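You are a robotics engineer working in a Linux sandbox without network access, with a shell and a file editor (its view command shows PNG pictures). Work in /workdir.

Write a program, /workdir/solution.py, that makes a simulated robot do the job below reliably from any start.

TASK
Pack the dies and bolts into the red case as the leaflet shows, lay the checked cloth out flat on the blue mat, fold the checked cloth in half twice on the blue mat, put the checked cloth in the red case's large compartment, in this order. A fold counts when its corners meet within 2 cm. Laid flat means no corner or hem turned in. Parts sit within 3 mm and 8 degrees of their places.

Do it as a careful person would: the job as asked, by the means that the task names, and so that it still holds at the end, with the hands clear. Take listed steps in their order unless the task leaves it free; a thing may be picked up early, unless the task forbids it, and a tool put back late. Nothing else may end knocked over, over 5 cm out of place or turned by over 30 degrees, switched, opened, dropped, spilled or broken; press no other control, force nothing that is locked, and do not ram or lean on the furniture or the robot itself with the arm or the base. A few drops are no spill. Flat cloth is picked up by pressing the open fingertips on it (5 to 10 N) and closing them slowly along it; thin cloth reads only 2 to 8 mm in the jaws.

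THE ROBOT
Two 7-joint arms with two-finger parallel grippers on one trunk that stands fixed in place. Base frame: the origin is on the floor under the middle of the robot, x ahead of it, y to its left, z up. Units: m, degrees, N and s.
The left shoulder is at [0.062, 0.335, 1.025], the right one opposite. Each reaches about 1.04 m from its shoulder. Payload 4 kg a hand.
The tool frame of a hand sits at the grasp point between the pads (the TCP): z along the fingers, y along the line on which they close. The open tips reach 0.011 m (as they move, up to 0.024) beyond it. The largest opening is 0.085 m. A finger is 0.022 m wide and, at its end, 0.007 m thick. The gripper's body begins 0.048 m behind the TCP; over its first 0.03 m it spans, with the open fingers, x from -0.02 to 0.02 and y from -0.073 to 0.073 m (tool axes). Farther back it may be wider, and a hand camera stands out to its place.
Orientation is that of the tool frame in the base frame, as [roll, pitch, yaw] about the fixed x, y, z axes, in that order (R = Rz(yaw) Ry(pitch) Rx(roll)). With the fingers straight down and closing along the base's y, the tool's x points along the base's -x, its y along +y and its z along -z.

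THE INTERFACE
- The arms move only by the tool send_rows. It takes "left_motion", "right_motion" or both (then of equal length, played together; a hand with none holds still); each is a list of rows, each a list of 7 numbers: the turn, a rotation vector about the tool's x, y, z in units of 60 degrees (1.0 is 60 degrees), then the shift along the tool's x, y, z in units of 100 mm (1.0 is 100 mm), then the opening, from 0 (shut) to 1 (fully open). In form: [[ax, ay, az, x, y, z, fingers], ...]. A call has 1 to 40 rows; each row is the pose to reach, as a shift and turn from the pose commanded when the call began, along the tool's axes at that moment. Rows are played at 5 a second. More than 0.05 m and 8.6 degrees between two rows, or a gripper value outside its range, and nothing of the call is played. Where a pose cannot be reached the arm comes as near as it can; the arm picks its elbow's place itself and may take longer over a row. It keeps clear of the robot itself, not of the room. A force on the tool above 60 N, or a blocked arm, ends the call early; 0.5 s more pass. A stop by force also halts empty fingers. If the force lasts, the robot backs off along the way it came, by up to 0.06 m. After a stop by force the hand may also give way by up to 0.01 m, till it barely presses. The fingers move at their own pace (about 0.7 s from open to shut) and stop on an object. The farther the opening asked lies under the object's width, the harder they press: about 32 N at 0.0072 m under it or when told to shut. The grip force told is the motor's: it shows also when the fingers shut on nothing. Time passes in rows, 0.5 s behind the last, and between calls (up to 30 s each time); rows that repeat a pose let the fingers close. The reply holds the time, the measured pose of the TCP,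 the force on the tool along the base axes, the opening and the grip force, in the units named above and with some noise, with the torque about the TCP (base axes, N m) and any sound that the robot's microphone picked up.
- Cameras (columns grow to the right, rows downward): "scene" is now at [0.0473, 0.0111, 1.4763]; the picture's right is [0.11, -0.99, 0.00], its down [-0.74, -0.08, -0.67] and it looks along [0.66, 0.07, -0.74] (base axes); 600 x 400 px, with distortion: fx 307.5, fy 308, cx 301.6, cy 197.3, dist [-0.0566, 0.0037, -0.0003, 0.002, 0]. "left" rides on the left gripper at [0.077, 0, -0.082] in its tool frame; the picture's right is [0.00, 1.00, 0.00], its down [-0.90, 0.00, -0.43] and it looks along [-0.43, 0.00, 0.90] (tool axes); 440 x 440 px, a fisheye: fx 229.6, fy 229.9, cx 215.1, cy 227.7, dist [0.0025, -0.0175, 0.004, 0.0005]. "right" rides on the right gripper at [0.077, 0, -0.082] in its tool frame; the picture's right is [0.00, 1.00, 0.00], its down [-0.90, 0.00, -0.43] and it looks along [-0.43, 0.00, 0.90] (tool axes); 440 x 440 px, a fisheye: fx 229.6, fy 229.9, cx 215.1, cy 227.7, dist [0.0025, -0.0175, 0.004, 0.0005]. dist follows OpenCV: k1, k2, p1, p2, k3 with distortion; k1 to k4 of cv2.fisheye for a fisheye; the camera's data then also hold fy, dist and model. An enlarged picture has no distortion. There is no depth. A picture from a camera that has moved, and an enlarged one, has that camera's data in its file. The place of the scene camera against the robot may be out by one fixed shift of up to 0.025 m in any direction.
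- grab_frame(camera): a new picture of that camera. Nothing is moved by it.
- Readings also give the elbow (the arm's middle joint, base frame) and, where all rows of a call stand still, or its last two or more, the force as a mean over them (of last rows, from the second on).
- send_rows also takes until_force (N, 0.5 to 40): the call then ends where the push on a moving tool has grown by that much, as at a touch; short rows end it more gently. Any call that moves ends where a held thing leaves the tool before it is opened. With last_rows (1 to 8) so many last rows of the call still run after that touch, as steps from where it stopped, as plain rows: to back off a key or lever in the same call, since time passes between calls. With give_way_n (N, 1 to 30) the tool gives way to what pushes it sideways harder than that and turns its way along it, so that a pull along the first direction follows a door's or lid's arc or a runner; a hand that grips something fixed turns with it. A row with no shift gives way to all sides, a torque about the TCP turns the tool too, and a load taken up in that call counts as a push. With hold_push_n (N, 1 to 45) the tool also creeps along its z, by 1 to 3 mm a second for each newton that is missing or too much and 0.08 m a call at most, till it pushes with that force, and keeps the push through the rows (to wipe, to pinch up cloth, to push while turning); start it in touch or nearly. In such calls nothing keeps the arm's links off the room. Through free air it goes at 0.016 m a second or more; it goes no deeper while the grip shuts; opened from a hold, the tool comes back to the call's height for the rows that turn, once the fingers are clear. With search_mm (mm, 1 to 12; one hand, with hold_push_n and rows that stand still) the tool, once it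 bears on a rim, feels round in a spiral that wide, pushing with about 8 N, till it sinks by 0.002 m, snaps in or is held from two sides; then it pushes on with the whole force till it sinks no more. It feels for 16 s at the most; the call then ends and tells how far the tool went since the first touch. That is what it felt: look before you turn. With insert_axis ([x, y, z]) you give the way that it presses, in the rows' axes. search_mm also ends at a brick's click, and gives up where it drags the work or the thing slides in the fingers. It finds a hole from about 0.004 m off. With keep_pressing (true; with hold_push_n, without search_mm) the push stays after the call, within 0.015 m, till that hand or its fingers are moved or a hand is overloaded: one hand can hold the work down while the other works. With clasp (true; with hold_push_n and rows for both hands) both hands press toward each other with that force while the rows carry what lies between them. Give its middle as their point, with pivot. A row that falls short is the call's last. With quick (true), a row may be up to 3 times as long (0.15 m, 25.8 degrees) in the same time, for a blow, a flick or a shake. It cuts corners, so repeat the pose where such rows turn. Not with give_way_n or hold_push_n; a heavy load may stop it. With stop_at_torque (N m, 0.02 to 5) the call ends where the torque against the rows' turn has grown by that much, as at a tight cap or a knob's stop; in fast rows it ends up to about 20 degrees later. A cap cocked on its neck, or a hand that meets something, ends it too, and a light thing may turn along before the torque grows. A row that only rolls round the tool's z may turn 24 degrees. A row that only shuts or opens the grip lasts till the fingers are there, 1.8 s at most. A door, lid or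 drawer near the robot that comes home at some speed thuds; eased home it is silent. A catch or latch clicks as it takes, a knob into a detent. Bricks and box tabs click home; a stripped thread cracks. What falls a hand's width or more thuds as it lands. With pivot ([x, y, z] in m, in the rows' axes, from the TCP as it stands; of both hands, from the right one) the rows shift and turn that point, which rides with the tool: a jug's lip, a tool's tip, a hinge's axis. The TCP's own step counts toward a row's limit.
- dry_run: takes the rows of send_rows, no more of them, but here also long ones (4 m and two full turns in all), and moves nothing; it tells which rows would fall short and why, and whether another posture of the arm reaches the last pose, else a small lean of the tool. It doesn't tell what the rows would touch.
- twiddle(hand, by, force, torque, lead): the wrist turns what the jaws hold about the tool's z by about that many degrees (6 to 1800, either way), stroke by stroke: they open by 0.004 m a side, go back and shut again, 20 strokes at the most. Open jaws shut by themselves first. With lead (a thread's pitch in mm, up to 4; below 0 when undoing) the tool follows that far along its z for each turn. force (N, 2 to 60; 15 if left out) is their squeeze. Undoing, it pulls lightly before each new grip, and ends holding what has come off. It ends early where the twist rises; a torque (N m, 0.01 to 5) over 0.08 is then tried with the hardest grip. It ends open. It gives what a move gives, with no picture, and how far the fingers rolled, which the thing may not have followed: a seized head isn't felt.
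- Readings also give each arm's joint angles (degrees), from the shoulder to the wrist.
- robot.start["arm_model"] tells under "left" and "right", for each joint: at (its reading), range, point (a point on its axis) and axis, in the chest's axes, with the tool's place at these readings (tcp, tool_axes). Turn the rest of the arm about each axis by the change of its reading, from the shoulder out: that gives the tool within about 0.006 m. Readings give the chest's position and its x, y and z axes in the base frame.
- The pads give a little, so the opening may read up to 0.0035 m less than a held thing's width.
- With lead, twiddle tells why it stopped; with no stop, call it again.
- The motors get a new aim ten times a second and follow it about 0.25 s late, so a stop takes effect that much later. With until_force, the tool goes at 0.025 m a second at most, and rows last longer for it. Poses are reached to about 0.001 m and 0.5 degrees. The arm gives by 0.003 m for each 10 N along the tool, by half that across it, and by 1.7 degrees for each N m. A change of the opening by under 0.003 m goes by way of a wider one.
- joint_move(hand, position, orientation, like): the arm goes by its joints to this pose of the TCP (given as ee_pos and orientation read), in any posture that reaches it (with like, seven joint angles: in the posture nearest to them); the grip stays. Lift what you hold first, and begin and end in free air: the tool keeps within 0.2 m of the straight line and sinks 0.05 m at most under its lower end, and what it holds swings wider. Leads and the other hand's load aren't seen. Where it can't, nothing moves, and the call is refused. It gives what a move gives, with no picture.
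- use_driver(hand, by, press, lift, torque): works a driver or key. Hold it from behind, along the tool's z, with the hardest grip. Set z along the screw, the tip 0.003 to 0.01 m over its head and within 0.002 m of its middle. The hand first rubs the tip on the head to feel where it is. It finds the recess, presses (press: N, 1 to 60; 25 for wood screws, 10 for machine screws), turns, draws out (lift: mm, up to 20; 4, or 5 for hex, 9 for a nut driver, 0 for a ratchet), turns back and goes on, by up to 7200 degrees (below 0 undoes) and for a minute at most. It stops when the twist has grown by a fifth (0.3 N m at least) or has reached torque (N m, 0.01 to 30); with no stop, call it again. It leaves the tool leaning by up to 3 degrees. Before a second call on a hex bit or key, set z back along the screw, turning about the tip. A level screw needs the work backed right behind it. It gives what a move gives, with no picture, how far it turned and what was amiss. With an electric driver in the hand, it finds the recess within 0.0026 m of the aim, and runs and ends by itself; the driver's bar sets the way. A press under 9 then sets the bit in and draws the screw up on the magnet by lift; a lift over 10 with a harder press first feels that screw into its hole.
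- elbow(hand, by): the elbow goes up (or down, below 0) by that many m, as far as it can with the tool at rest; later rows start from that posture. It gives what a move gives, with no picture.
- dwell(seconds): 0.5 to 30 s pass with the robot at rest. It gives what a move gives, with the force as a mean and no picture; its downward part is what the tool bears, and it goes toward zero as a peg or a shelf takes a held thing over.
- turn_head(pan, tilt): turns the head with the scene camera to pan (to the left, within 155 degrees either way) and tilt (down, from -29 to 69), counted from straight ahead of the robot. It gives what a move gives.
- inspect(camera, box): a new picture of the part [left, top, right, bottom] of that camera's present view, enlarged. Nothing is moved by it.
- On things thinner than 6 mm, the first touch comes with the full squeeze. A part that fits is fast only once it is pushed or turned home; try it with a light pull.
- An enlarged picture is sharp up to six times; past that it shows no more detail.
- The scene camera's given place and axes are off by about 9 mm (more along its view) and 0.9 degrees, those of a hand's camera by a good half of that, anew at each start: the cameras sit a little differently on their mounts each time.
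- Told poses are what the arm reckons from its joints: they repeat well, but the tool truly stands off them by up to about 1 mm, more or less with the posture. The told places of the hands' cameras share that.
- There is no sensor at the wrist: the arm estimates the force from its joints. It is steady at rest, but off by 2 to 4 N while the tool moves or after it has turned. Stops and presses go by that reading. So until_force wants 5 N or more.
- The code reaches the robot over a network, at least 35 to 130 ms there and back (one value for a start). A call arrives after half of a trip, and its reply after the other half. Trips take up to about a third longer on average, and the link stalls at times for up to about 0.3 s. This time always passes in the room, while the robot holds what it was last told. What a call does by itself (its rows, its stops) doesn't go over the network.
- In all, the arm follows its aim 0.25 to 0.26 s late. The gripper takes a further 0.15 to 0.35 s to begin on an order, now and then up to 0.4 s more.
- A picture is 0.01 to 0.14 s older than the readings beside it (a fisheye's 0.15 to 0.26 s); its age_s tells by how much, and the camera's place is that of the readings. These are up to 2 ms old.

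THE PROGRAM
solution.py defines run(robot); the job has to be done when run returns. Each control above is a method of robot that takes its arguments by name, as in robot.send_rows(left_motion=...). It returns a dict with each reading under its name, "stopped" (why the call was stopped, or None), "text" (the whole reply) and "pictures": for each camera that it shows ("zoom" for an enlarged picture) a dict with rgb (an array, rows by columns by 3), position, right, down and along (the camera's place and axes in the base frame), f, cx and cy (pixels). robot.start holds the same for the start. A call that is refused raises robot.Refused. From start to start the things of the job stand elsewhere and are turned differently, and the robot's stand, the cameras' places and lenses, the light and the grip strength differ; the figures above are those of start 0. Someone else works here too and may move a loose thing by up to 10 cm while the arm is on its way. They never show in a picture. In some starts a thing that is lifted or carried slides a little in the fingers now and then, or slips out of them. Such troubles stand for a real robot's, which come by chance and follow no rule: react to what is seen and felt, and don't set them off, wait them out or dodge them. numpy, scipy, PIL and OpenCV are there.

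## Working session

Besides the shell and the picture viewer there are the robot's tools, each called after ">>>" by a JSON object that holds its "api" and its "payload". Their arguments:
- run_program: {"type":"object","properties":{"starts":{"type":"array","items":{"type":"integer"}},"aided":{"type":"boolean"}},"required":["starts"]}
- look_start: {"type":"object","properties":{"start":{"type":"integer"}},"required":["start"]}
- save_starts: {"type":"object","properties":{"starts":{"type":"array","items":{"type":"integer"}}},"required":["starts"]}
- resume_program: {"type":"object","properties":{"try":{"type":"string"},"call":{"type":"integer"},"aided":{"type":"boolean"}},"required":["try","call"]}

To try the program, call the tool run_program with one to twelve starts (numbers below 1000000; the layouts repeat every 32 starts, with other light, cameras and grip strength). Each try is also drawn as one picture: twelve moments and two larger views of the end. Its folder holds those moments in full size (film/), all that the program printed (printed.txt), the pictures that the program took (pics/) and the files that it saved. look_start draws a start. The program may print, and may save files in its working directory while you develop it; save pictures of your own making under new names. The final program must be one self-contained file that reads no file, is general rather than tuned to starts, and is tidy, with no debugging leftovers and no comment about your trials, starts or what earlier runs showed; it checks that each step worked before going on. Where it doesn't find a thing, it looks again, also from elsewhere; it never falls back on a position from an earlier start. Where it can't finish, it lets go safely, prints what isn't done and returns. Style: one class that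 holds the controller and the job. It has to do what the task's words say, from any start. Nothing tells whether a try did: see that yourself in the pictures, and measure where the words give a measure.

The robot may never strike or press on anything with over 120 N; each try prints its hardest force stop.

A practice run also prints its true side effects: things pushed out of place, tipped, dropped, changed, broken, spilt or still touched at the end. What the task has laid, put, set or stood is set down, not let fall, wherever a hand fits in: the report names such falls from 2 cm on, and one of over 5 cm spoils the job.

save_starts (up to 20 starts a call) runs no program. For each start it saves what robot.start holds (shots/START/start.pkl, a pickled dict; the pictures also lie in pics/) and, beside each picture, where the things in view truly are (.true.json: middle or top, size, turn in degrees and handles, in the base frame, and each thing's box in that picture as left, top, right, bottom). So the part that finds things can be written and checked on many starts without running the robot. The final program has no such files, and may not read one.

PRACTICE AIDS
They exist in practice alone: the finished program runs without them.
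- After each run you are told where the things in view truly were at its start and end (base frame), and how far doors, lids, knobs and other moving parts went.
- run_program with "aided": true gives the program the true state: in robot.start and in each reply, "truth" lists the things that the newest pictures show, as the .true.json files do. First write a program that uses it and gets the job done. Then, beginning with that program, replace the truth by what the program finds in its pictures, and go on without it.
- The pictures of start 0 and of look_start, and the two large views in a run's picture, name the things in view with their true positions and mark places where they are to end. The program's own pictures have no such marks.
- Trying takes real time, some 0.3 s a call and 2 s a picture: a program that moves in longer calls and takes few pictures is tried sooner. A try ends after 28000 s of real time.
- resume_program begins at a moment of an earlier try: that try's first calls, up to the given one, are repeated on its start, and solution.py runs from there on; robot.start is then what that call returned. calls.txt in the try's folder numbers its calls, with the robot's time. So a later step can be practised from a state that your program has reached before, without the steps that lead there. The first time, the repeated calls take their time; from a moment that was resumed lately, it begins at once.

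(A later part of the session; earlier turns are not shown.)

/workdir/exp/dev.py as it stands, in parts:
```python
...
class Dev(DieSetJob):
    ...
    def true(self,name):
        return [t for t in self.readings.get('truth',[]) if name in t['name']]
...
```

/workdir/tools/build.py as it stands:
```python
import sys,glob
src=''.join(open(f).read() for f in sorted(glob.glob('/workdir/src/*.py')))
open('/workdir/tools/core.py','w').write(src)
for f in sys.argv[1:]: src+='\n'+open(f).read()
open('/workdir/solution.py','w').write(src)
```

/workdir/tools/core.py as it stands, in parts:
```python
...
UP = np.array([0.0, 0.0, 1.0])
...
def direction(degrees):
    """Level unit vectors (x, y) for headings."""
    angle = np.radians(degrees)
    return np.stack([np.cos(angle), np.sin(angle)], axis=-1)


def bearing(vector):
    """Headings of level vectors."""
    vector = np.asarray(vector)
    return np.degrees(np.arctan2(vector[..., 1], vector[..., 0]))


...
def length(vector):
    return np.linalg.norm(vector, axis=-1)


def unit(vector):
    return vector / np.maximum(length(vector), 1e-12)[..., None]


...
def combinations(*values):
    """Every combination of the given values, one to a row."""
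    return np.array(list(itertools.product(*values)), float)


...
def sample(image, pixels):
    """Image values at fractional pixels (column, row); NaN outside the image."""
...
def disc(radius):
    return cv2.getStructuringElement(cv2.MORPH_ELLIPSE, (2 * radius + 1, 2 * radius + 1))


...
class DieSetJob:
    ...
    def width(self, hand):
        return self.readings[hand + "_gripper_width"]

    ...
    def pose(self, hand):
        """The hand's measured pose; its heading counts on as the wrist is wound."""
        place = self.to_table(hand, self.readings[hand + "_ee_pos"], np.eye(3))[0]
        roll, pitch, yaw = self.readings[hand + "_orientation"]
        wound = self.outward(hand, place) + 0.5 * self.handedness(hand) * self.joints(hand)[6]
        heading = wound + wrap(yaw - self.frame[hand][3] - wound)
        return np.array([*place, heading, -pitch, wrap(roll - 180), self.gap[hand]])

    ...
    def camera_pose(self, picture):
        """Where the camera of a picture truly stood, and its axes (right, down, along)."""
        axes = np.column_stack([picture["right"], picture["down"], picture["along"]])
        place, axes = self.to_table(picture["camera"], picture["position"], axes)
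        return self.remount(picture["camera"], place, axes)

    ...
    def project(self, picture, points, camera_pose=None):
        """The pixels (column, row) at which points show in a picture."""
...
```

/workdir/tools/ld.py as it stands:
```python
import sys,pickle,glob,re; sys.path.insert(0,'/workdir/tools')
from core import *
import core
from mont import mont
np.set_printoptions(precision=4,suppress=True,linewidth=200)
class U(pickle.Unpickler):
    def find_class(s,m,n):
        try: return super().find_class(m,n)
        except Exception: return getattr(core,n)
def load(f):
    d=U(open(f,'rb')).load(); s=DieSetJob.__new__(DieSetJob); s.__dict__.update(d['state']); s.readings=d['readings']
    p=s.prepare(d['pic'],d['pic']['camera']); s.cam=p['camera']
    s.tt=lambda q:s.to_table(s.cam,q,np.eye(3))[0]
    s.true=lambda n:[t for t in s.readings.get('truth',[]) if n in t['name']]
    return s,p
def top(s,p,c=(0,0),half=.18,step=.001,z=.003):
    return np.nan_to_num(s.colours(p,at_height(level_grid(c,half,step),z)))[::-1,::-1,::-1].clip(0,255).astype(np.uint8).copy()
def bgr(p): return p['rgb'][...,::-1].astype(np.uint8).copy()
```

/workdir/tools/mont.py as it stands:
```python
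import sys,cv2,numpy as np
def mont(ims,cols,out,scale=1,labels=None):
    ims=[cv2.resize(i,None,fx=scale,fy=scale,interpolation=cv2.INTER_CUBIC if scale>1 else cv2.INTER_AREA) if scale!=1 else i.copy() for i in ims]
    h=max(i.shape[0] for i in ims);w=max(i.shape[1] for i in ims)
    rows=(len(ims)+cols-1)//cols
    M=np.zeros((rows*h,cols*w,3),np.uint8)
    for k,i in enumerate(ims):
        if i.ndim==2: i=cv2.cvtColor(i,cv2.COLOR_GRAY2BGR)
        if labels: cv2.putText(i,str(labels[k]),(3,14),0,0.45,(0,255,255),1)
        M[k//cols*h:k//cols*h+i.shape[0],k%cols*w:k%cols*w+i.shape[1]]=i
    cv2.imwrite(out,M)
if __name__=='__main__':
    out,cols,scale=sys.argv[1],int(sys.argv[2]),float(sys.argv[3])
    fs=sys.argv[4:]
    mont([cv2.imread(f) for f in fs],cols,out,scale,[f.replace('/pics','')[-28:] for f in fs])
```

View /workdir/start0/pics/000_scene.png

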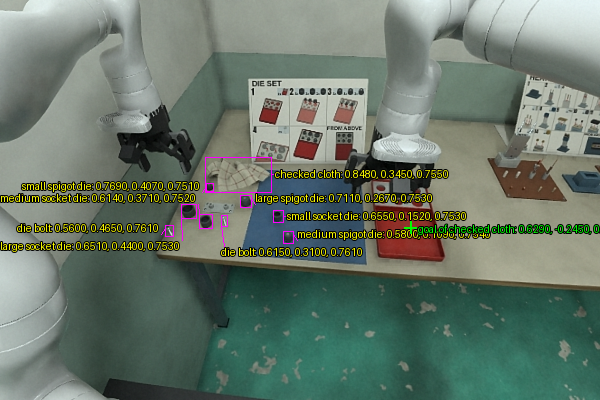

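```bash
cd /workdir && grep -n "^class E" -A60 runs/006_start0/solution.py | tail -62 | cut -c1-220; grep -E "inspect|grab" runs/006_start0/log.txt | cut -c1-120
```

```text
791:class E3(Dev):
792-    def which(self,tip):
793-        d=length(self.own()[:,:2]-tip.point); return np.argmin(d) if d.min()<0.014 else -1
794-    def is_corner(self,picture,tip): return bool(self.which(tip)>=0)
795-    def pair_merit(self,cloth,pair):
796-        a,b=[self.which(t) for t in pair]
797-        return 100*(a>=0)+100*(b>=0)+(200 if min(a,b)>=0 and (a-b)%2 else -60 if min(a,b)>=0 else 0)+300*min(length(pair[0].point-pair[1].point),.27)
798-    def clear_mat(self,T):
799-        k=0;h='left'
800-        for t in T:
801-            if 'die' in t['name'] and 'case' not in t['name'] and self.tt(t['centre'])[1]<0.2:
802-                c=self.tt(t['centre']); g=np.array([c[0],c[1],.03 if 'bolt' not in t['name'] else .045,self.outward(h,c),0,0,.06])
803-                self.travel({h:changed(g,UP*.07)}); self.enlarge(h,c+.035*combinations((-1,1),(-1,1),(-.5,1)))
804-                d=np.array([-.17+.045*(k%2),.26+.05*(k//2),.075,0,0,0,0]);k+=1
805-                self.move({h:[g,changed(g,gap=0),changed(g,gap=0),changed(g,UP*.07,gap=0)]}); self.enlarge(h,self.pose(h)[:3]+.035*combinations((-1,1),(-1,1),(-1.5,.5)))
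806-                self.move({h:[changed(d,z=.1),d,changed(d,gap=.06),changed(d,gap=.06)]})
807-def run(robot):
808-    s=E3(robot); T=robot.start['truth']
809-    try:
810-        s.find_workplace(); s.note(s.frame,s.mount,s.table_ends,[t for t in T if t['name']=='blue mat'])
811-        h='left'
812-        for c,turn,sl in(((-.05,.31),0,10),((-.05,.1),0,10),((-.05,.31),45,35)):
813-            c=np.array(c);s.take_turn(h,s.viewpoint(h,c,.15,.3,turn,sl)); s.enlarge(h,at_height(level_grid(c,(.16,.14),.02),0))
814-        c=np.array((.14,.28));s.take_turn(h,s.viewpoint(h,c,.13,.3,0,10)); s.enlarge(h,at_height(level_grid(c,(.15,.16),.02),0))
815-        s.clear_mat(T)
816-        s.readings['truth']=T; C=s.own(); mid=s.tt(s.true('checked cloth')[0]['centre'])
817-        p=C[3]+unit(mid-C[3])*.018 if int(robot.start['pictures']['scene']['f']*10)%3 else mid
818-        p[2]=0;s.note('heap',p,mid)
819-        s.pinch({h:s.pinch_choices(h,p,0)[0][0]})
820-        s.trail(h,-135)
821-        for k in range(4):
822-            c=s.look_at_cloth()
823-            if k==3 or s.true('checked cloth')[0]['lies_open']>.97: break
824-            s.spread_step(c)
825-    except Exception: s.note(traceback.format_exc()); print('EXC')
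[5 21s 24r]   grab_frame {'camera': 'right'}
[7 24s 29r]   grab_frame {'camera': 'right'}
[9 28s 34r]   grab_frame {'camera': 'right'}
[12 36s 45r]   grab_frame {'camera': 'left'}
[14 39s 52r]   grab_frame {'camera': 'left'}
[16 43s 56r]   grab_frame {'camera': 'left'}
[18 46s 61r]   inspect {'camera': 'left', 'box': [109, 63, 317, 291]}
[20 48s 64r]   inspect {'camera': 'left', 'box': [95, 50, 339, 308]}
[22 52s 70r]   inspect {'camera': 'left', 'box': [53, 60, 326, 326]}
[24 56s 74r]   inspect {'camera': 'left', 'box': [99, 80, 329, 294]}
[26 58s 79r]   inspect {'camera': 'left', 'box': [143, 167, 273, 298]}
[28 61s 83r]   inspect {'camera': 'left', 'box': [96, 183, 299, 378]}
[31 66s 93r]   inspect {'camera': 'left', 'box': [140, 164, 277, 300]}
[33 69s 97r]   inspect {'camera': 'left', 'box': [95, 179, 306, 380]}
[41 91s 184r]   inspect {'camera': 'left', 'box': [78, 42, 345, 306]}
[47 108s 262r]   inspect {'camera': 'scene', 'box': [213, 59, 410, 267]}
[51 118s 305r]   inspect {'camera': 'left', 'box': [79, 43, 346, 307]}
[57 138s 367r]   inspect {'camera': 'scene', 'box': [213, 59, 410, 267]}
[61 148s 401r]   inspect {'camera': 'left', 'box': [80, 43, 345, 306]}
[67 166s 435r]   inspect {'camera': 'left', 'box': [79, 43, 345, 307]}
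```

```bash
cd /workdir/tools && cat > v.py <<'E'
# v.py cols size run_start:idx,idx ... raw pictures
import sys; from ld import *
ims=[];lab=[]
cols=int(sys.argv[1]); size=int(sys.argv[2])
for a in sys.argv[3:]:
    r,_,ix=a.partition(':'); d=glob.glob(f'/workdir/runs/{r.split("_")[0]}_start{r.split("_")[1]}')[0]
    fs=[f for f in sorted(glob.glob(d+'/p*.pkl')) if int(f[-7:-4])>=int(ix[:-1])] if ix.endswith('+') else [f'{d}/p{int(i):03d}.pkl' for i in ix.split(',')]
    for f in fs:
        s,p=load(f); im=bgr(p); k=size/max(im.shape); im=cv2.resize(im,None,fx=k,fy=k,interpolation=cv2.INTER_AREA)
        ims.append(im); lab.append(r+' '+f[-7:-4]+' '+'x'.join(map(str,p['rgb'].shape[1::-1])))
mont(ims,cols,'/workdir/view/a.png',1,lab)
E
python3 v.py 4 400 006_0:18+
```

```text
(no output)
```

View /workdir/view/a.png

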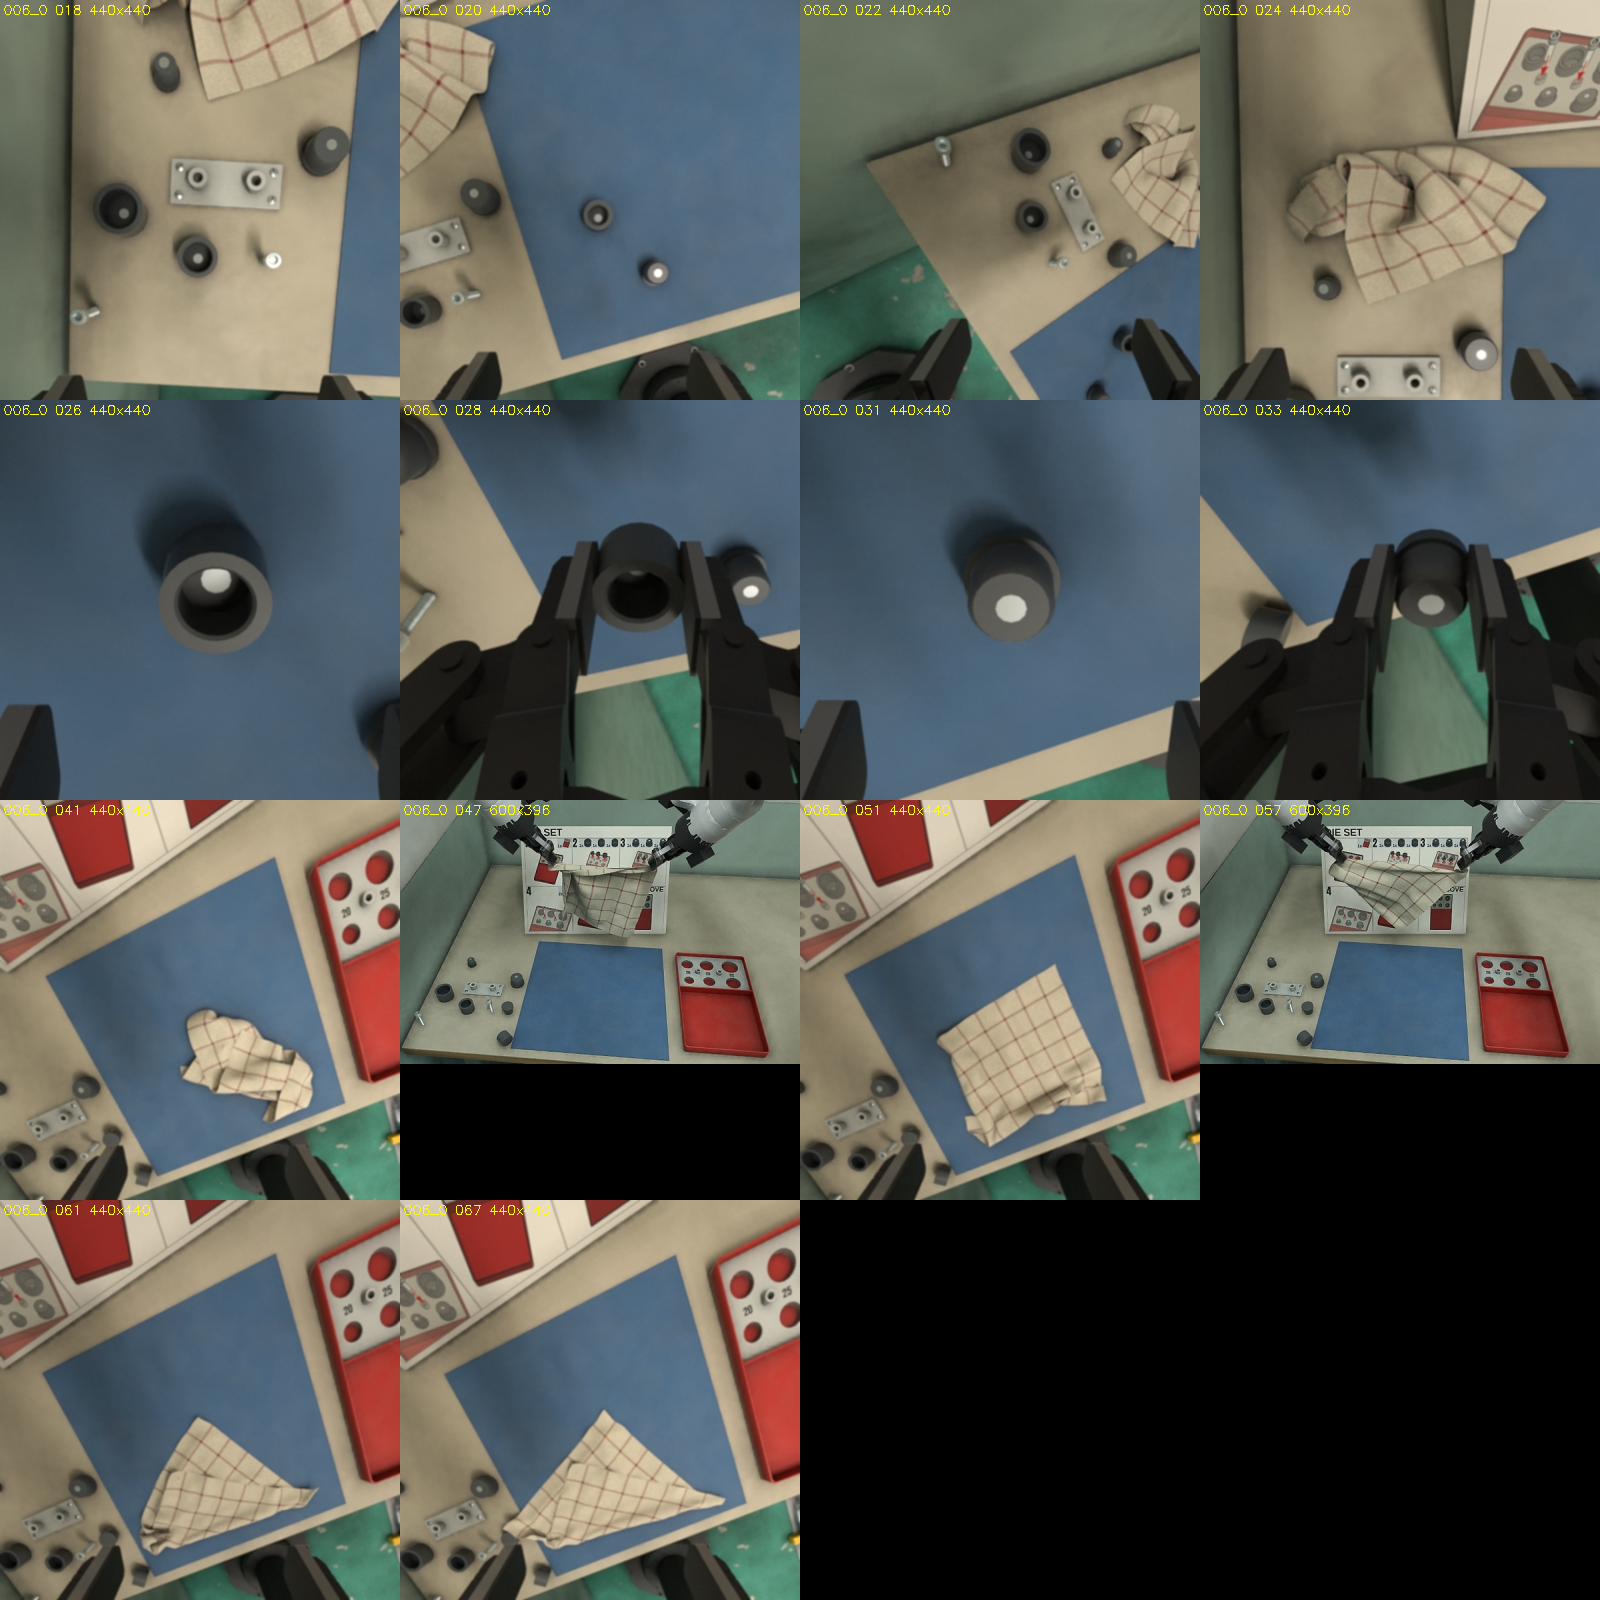

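```bash
cd /workdir/tools && python3 v.py 4 440 006_12:18,20 006_13:18,20 006_19:18,20 006_2:18,22 006_4:18,20 006_7:18 006_9:18; ls ../runs/004_start0/pics | head -40; cat ../shots/0/pics/000_right.true.json | head -c 1500
```

```text
000_left.json
000_left.png
000_right.json
000_right.png
000_scene.json
000_scene.png
004_left.json
004_left.png
005_zoom.json
005_zoom.png
008_right.json
008_right.png
009_zoom.json
009_zoom.png
011_zoom.json
011_zoom.png
013_zoom.json
013_zoom.png
016_zoom.json
016_zoom.png
018_zoom.json
018_zoom.png
021_zoom.json
021_zoom.png
022_scene.json
022_scene.png
025_left.json
025_left.png
027_left.json
027_left.png
030_left.json
030_left.png
032_left.json
032_left.png
035_left.json
035_left.png
{"time_s": 0.0, "things": [{"name": "small socket die", "centre": [0.655, 0.152, 0.753], "size": [0.03, 0.03, 0.022], "yaw": -171.0, "tilt": 0, "foot_top_z": [0.742, 0.764], "box": [310, 252, 326, 268]}, {"name": "small spigot die", "centre": [0.769, 0.407, 0.751], "size": [0.024, 0.024, 0.022], "yaw": -178.0, "tilt": 0, "foot_top_z": [0.74, 0.762], "box": [374, 281, 384, 292]}, {"name": "medium socket die", "centre": [0.614, 0.371, 0.752], "size": [0.035, 0.035, 0.024], "yaw": 76.0, "tilt": 0, "foot_top_z": [0.74, 0.764], "box": [382, 234, 396, 251]}, {"name": "medium spigot die", "centre": [0.58, 0.109, 0.754], "size": [0.029, 0.029, 0.024], "yaw": -173.0, "tilt": 0, "foot_top_z": [0.742, 0.766], "box": [300, 224, 314, 239]}, {"name": "large socket die", "centre": [0.651, 0.44, 0.753], "size": [0.042, 0.042, 0.027], "yaw": 52.0, "tilt": 0, "foot_top_z": [0.74, 0.767], "box": [393, 244, 409, 262]}, {"name": "large spigot die", "centre": [0.711, 0.267, 0.753], "size": [0.036, 0.036, 0.027], "yaw": -32.0, "tilt": 0, "foot_top_z": [0.74, 0.767], "box": [341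, 267, 358, 284]}, {"name": "die bolt", "centre": [0.615, 0.31, 0.761], "size": [0.013, 0.013, 0.043], "yaw": -170.0, "tilt": 0, "foot_top_z": [0.74, 0.783], "box": [370, 239, 381, 252]}, {"name": "die bolt", "centre": [0.56, 0.465, 0.761], "size": [0.013, 0.013, 0.043], "yaw": -113.0, "tilt": 0, "foot_top_z": [0.74, 0.783], "box": [412, 221, 423, 231]}, {"name": "checked cloth", "centre": [0.848, 0.345, 0.755], "corners": [[Traceback (most recent call last):
  File "/workdir/tools/v.py", line 9, in <module>
    s,p=load(f); im=bgr(p); k=size/max(im.shape); im=cv2.resize(im,None,fx=k,fy=k,interpolation=cv2.INTER_AREA)
        ~~~~^^^
  File "/workdir/tools/ld.py", line 11, in load
    d=U(open(f,'rb')).load(); s=DieSetJob.__new__(DieSetJob); s.__dict__.update(d['state']); s.readings=d['readings']
        ~~~~^^^^^^^^
FileNotFoundError: [Errno 2] No such file or directory: '/workdir/runs/006_start13/p018.pkl'
```

View /workdir/view/a.png

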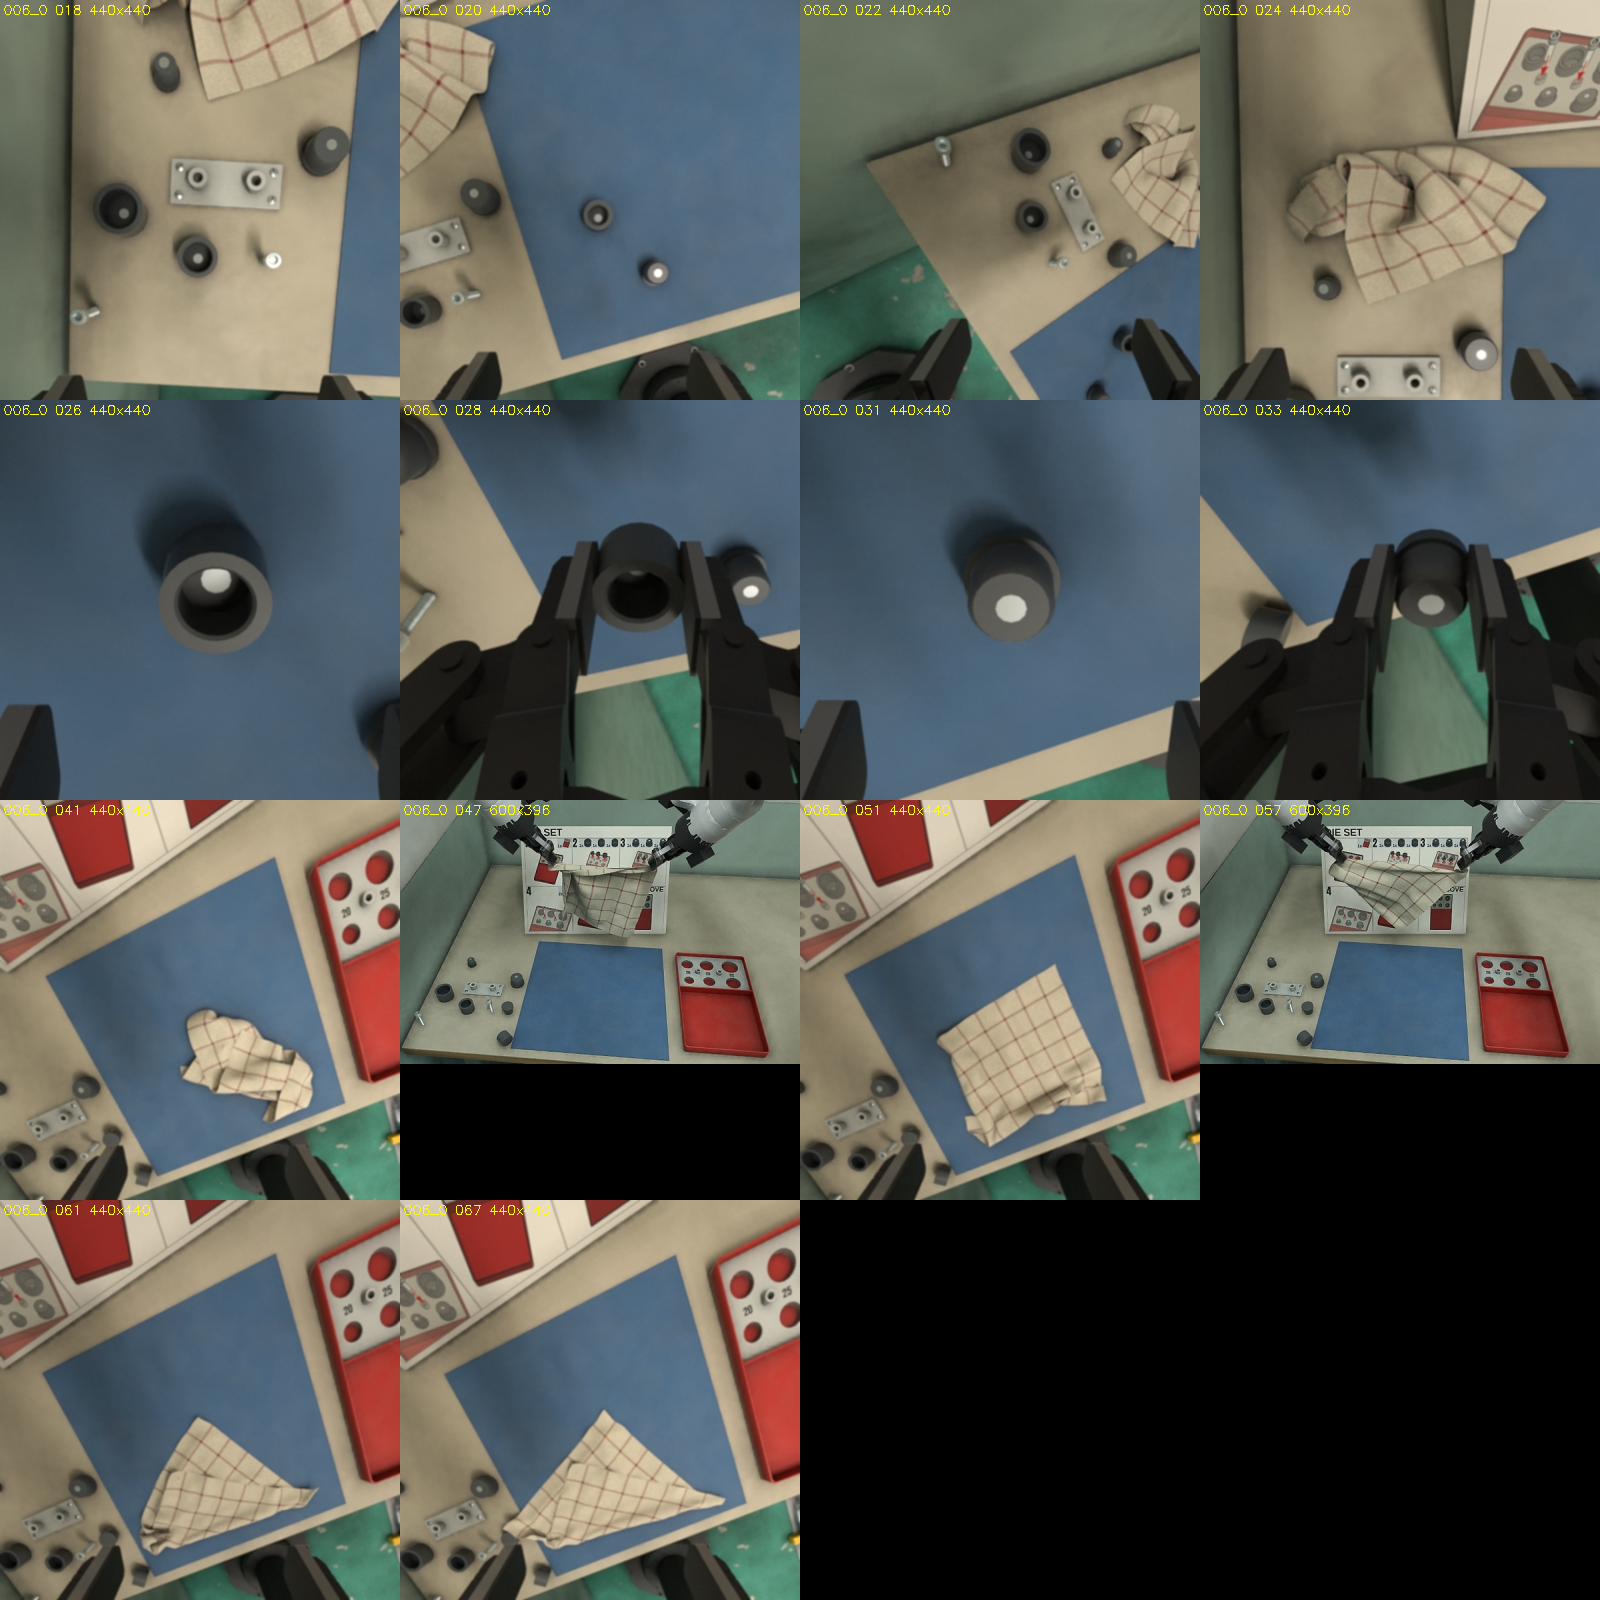

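```bash
cd /workdir && for d in runs/006_*; do echo $d $(ls $d | grep pkl | sed 's/p0*//;s/.pkl//' | tr '\n' ' '); done; cd tools;  python3 v.py 3 440 006_12:18 006_19:18 006_2:18 006_4:18 006_7:18 006_9:18 && echo ok; python3 mont.py ../view/b.png 4 1 ../runs/004_start0/pics/0{05,09,11,13,16,18,21}_zoom.png
```

```text
runs/006_start0 5 7 9 12 14 16 18 20 22 24 26 28 31 33 41 47 51 57 61 67
runs/006_start12 5 7 9 12 14 16 18 20 22 24 26 28 31 33 41
runs/006_start13 4 6 8 11 13 15 17 19 21 23 25 27 35 41 47 53
runs/006_start19 5 7 9 12 14 16 18 20 22 24 26 28 31 33 41
runs/006_start2 5 7 9 12 14 16 18 20 22 24 26 28 31 33 36 38 46 52 58 62 68 72
runs/006_start4 5 7 9 12 14 16 18 20 22 24 26 28 36
runs/006_start7 5 7 9 12 14 16 18 20 22 24 26 28 31 33 36 38 41 43 51 57 63 67 73
runs/006_start9 4 6 8 11 13 15 17 19 21 23 25 27 30 32 40 46 50 56 60 66 70Traceback (most recent call last):
  File "/workdir/tools/v.py", line 9, in <module>
    s,p=load(f); im=bgr(p); k=size/max(im.shape); im=cv2.resize(im,None,fx=k,fy=k,interpolation=cv2.INTER_AREA)
        ~~~~^^^
  File "/workdir/tools/ld.py", line 11, in load
    d=U(open(f,'rb')).load(); s=DieSetJob.__new__(DieSetJob); s.__dict__.update(d['state']); s.readings=d['readings']
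        ~~~~^^^^^^^^
FileNotFoundError: [Errno 2] No such file or directory: '/workdir/runs/006_start9/p018.pkl'
```

```bash
cd /workdir/tools;  python3 v.py 3 440 006_12:18 006_19:18 006_2:18 006_4:18 006_7:18 006_9:17 && echo ok
```

```text
ok
```

View /workdir/view/a.png

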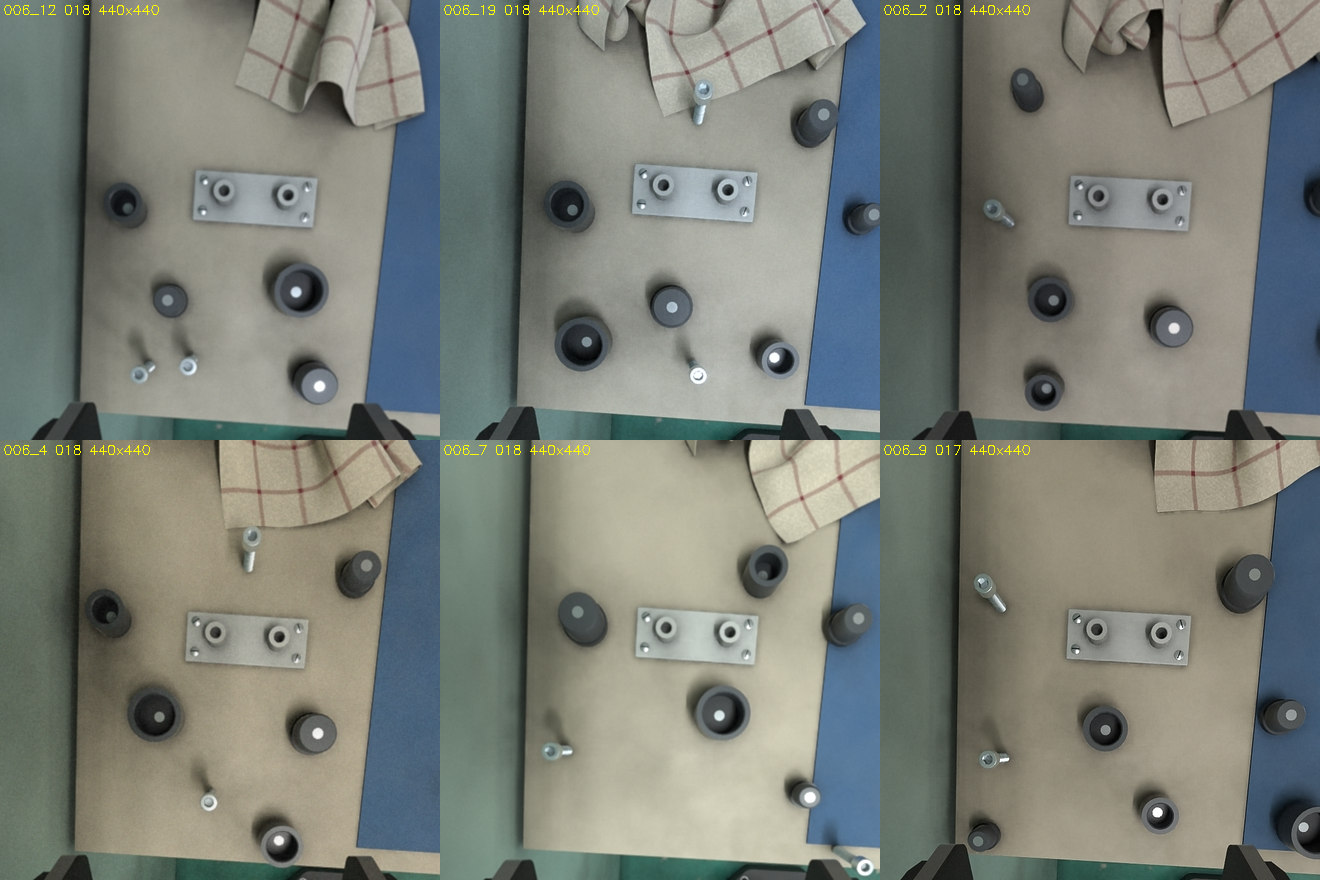

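View /workdir/view/b.png

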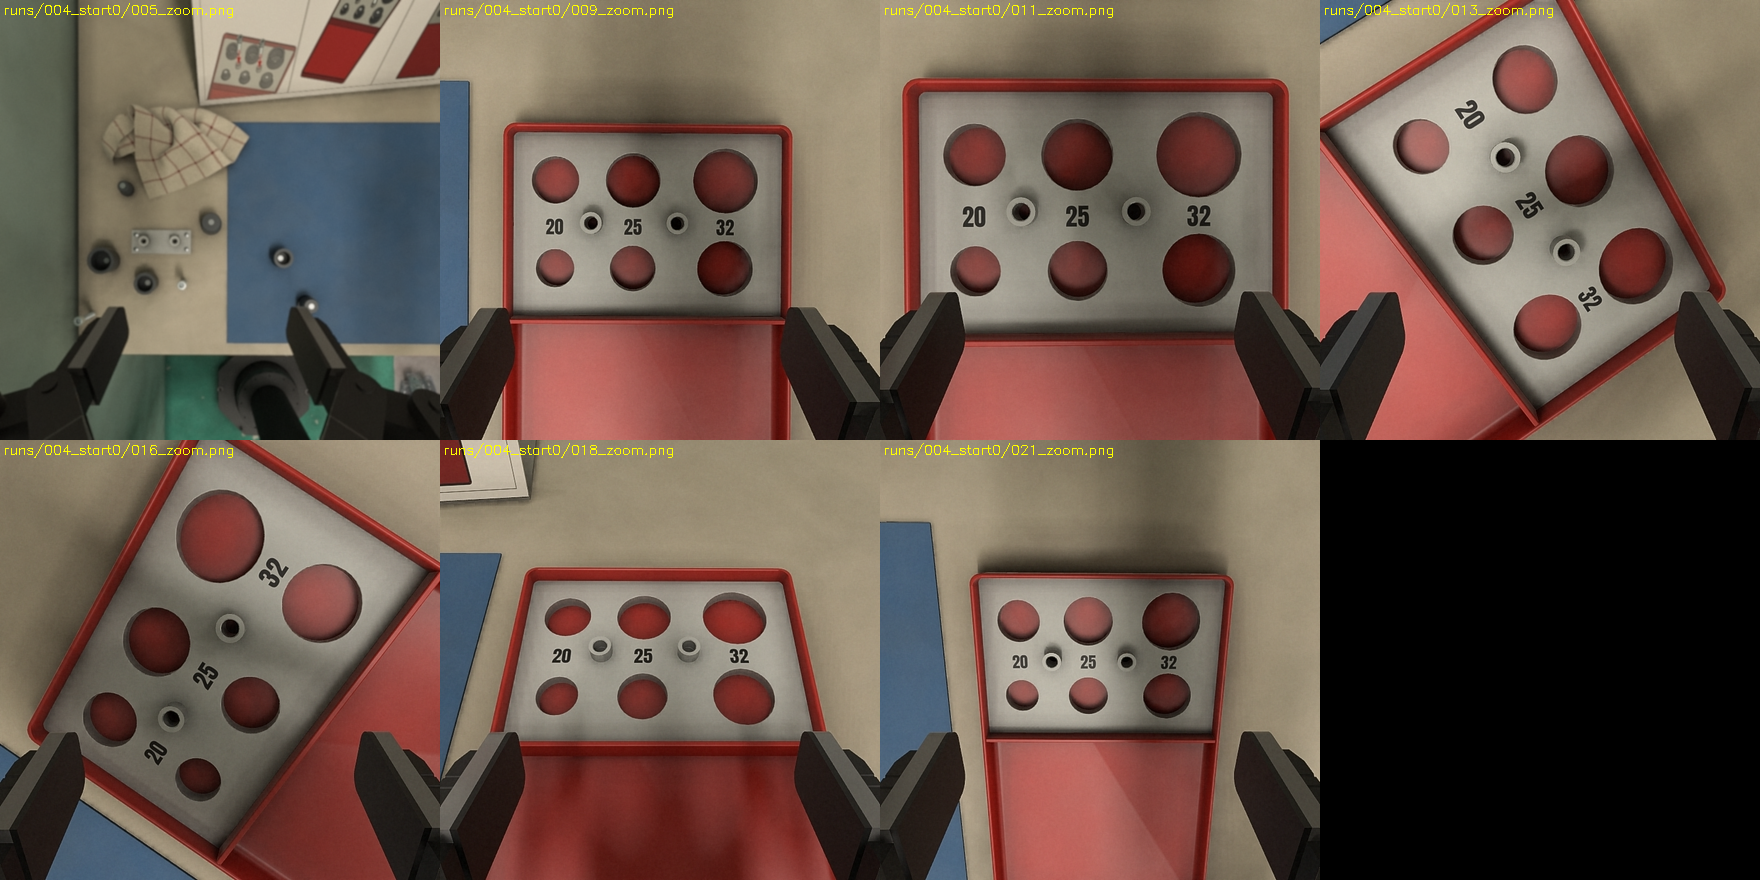

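```bash
cd /workdir && cat > src/07_shapes.py <<'E'


def contour_of(shape, base, axis, eye):
    """Points on a turned shape's edges that show from a camera's place, and the edges' directions."""
    aside = unit(np.cross(axis, eye - base))
    plane = np.array([aside, np.cross(axis, aside)])
    points, tangents, rims = [], [], list(shape.rims)
    for radius, low, high in shape.drums:
        rims += [(radius, low), (radius, high)]
        heights, sides = combinations(np.arange(low + 0.001, high, 0.002), (-1, 1)).T
        points.append(np.outer(heights, axis) + np.outer(sides * radius, aside))
        tangents.append(np.tile(axis * 0.002, (len(heights), 1)))
    for radius, height in rims:
        angles = np.arange(0, 360, np.degrees(0.002 / radius))
        points.append(height * axis + radius * direction(angles) @ plane)
        tangents.append(0.002 * direction(angles + 90) @ plane)
    points, tangents = np.vstack(points), np.vstack(tangents)
    rays = points + np.arange(0.002, 0.045, 0.003)[:, None, None] * unit(eye - base - points)
    heights, radii = rays @ axis, length(rays @ plane.T)
    solid = np.any([(radii < radius - 1e-4) & (low < heights) & (heights < high)
                    for radius, low, high in shape.drums], axis=0)
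    shows = ~(solid & ((radii > shape.bore[0]) | (heights < shape.bore[1]))).any(0)
    return base + points[shows], tangents[shows]


def edge_map(rgb, blur):
    """For each pixel how clearly an edge runs through it, as a vector at twice the edge's angle."""
    shade = cv2.GaussianBlur(np.log(rgb + 25), (0, 0), blur)
    down, right = np.gradient(shade, axis=(0, 1))
    steep = np.sqrt((down ** 2 + right ** 2).sum(-1)) + 1e-6
    scale = steep * (cv2.dilate(steep, disc(round(2 * blur))) + 0.04 / blur)
    return np.dstack([(down ** 2 - right ** 2).sum(-1), -2 * (down * right).sum(-1)]) / scale[..., None]
E
cat > /tmp/m.py <<'E'
Shape = namedtuple("Shape", "drums bore rims")
def socket(R,r,H,floor=.008,dot=.0042): return Shape([(R,0,H)],(r,floor),[(r,H),(dot,floor)])
def spigot(R,r,H,hf=.004,dot=.0042): return Shape([(R,0,hf),(r,hf,H)],(0,0),[(dot,H)])
def support(self, picture, points, tangents):
    pixels = self.project(picture, points)
    along = self.project(picture, points + 0.1 * tangents) - pixels
    edges = sample(picture["edges"], pixels)
    weight = length(along) * np.isfinite(edges[..., 0])
    fits = np.nan_to_num(edges * direction(2 * bearing(along))).sum(-1)
    return (fits * weight).sum(-1) / np.maximum(weight.sum(-1),1e-9)
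E
python3 tools/build.py; cd tools; cat > t5.py <<'E'
from ld import *
exec(open('/tmp/m.py').read())
from scipy.optimize import minimize
ims=[]
for d in sorted(glob.glob('/workdir/runs/006_*')):
    for f in sorted(glob.glob(d+'/p*.pkl'))[10:18]:
        s,p=load(f)
        if s.cam!='left' or s.camera_pose(p)[0][2]>.22 or s.gap['left']==0: continue
        T=min([t for t in s.true('die') if 'centre' in t],key=lambda t:length((s.tt(t['centre'])-s.pose('left')[:3])[:2]))
        b=s.tt(T['centre'])-UP*T['size'][2]/2; H=T['size'][2]; R=T['size'][0]/2; eye=s.camera_pose(p)[0]
        r={.022:.01,.024:.0125,.027:.016,.043:.004}[H]
        if 'socket' in T['name']: mk=lambda v:socket(R,v[0],H,v[1],v[2]); v0=[r+.0005,.008,.0042]
        elif 'spigot' in T['name']: mk=lambda v:spigot(R,v[0],H,v[1],v[2]); v0=[r,.004,.0042]
        else: mk=lambda v:Shape([(v[0],0,v[1]),(R,v[1],H)],(0,0),[(v[2],H)]); v0=[.004,.035,.0032]
        x=np.array([*b,*v0])*1000
        for bl in (4,2,1.2):
            p['edges']=edge_map(p['rgb'],bl)
            fn=lambda x:-support(s,p,*contour_of(mk(x[3:]/1000),x[:3]/1000,UP,eye))
            res=min((minimize(fn,x,method='Nelder-Mead',options=dict(initial_simplex=x+np.vstack([np.zeros(6),np.eye(6)*k*bl/4]),xatol=.02,fatol=1e-4)) for k in (1,-1,2)),key=lambda r:r.fun); x=res.x
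        print(f[18:],T['name'],(x[:3]-b*1000).round(1),x[3:].round(1),round(-res.fun,2))
        im=bgr(p)
        for q in s.project(p,contour_of(mk(x[3:]/1000),x[:3]/1000,UP,eye)[0]): cv2.circle(im,tuple(q.round().astype(int)),1,(0,255,0),-1)
        ims.append(im[80:320,110:350])
mont(ims,6,'/workdir/view/a.png')
E
python3 t5.py
```

```text
start0/p026.pkl small socket die [ 1.3 -0.9 -1. ] [9.7 7.  4.3] 0.63
start0/p031.pkl medium spigot die [ 1.2 -0.8  0.3] [10.4  7.6  4.2] 0.51Traceback (most recent call last):
  File "/workdir/tools/t5.py", line 19, in <module>
    res=min((minimize(fn,x,method='Nelder-Mead',options=dict(initial_simplex=x+np.vstack([np.zeros(6),np.eye(6)*k*bl/4]),xatol=.02,fatol=1e-4)) for k in (1,-1,2)),key=lambda r:r.fun); x=res.x
  File "/workdir/tools/t5.py", line 19, in <genexpr>
    res=min((minimize(fn,x,method='Nelder-Mead',options=dict(initial_simplex=x+np.vstack([np.zeros(6),np.eye(6)*k*bl/4]),xatol=.02,fatol=1e-4)) for k in (1,-1,2)),key=lambda r:r.fun); x=res.x
             ~~~~~~~~^^^^^^^^^^^^^^^^^^^^^^^^^^^^^^^^^^^^^^^^^^^^^^^^^^^^^^^^^^^^^^^^^^^^^^^^^^^^^^^^^^^^^^^^^^^^^^^^^^^^^^^^^^^^^^^^^^^^^^^^^^
    res = _minimize_neldermead(fun, x0, args, callback, bounds=bounds,
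                               **options)
    fxe = func(xe)
    fx = function(np.copy(x), *(wrapper_args + args))
  File "/workdir/tools/t5.py", line 18, in <lambda>
    fn=lambda x:-support(s,p,*contour_of(mk(x[3:]/1000),x[:3]/1000,UP,eye))
                              ~~~~~~~~~~^^^^^^^^^^^^^^^^^^^^^^^^^^^^^^^^^^
  File "/workdir/tools/core.py", line 198, in contour_of
    heights, sides = combinations(np.arange(low + 0.001, high, 0.002), (-1, 1)).T
    ^^^^^^^^^^^^^^
ValueError: not enough values to unpack (expected 2, got 0)
```

```bash
cd /workdir/tools; cat > /tmp/t6.py <<'E'
import sys; sys.path.insert(0,'/workdir/tools')
from ld import *
ims=[];lab=[];seen={}
for d in sorted(glob.glob('/workdir/runs/006_*')):
    fs=sorted(glob.glob(d+'/p*.pkl'))
    for i in range(10,18):
        if i>=len(fs): break
        f=fs[i]; s,p=load(f)
        if s.cam!='left' or s.camera_pose(p)[0][2]>.22 or s.gap['left']==0: continue
        T=min([t for t in s.true('die') if 'centre' in t],key=lambda t:length((s.tt(t['centre'])-s.pose('left')[:3])[:2]))
        s2,p2=load(fs[i+1]); print(f[18:],T['name'],s2.width('left'))
        if T['name'] in seen: continue
        seen[T['name']]=1
        for q in (p,p2):
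            ims.append((255*(bgr(q)[110:300,140:330]/255.)**.55*1.5-70).clip(0,255).astype(np.uint8)); lab.append(T['name'])
mont(ims,4,'/workdir/view/a.png',1.8,lab)
E
python3 /tmp/t6.py
```

```text
start0/p026.pkl small socket die 0.0299
start0/p031.pkl medium spigot die 0.0288
start12/p026.pkl small spigot die 0.0237
start12/p031.pkl medium socket die 0.0348
start13/p025.pkl small spigot die 0.024
start19/p026.pkl small spigot die 0.0239
start19/p031.pkl medium spigot die 0.0283
start2/p026.pkl medium spigot die 0.0285
start2/p031.pkl large socket die 0.0413
start2/p036.pkl die bolt 0.0128
start4/p026.pkl small spigot die 0.0239
start7/p026.pkl small spigot die 0.0197
start7/p031.pkl medium socket die 0.0348
start7/p036.pkl medium spigot die 0.0283
start7/p041.pkl die bolt 0.0125
start9/p025.pkl medium spigot die 0.0283
start9/p030.pkl large socket die 0.0412
```

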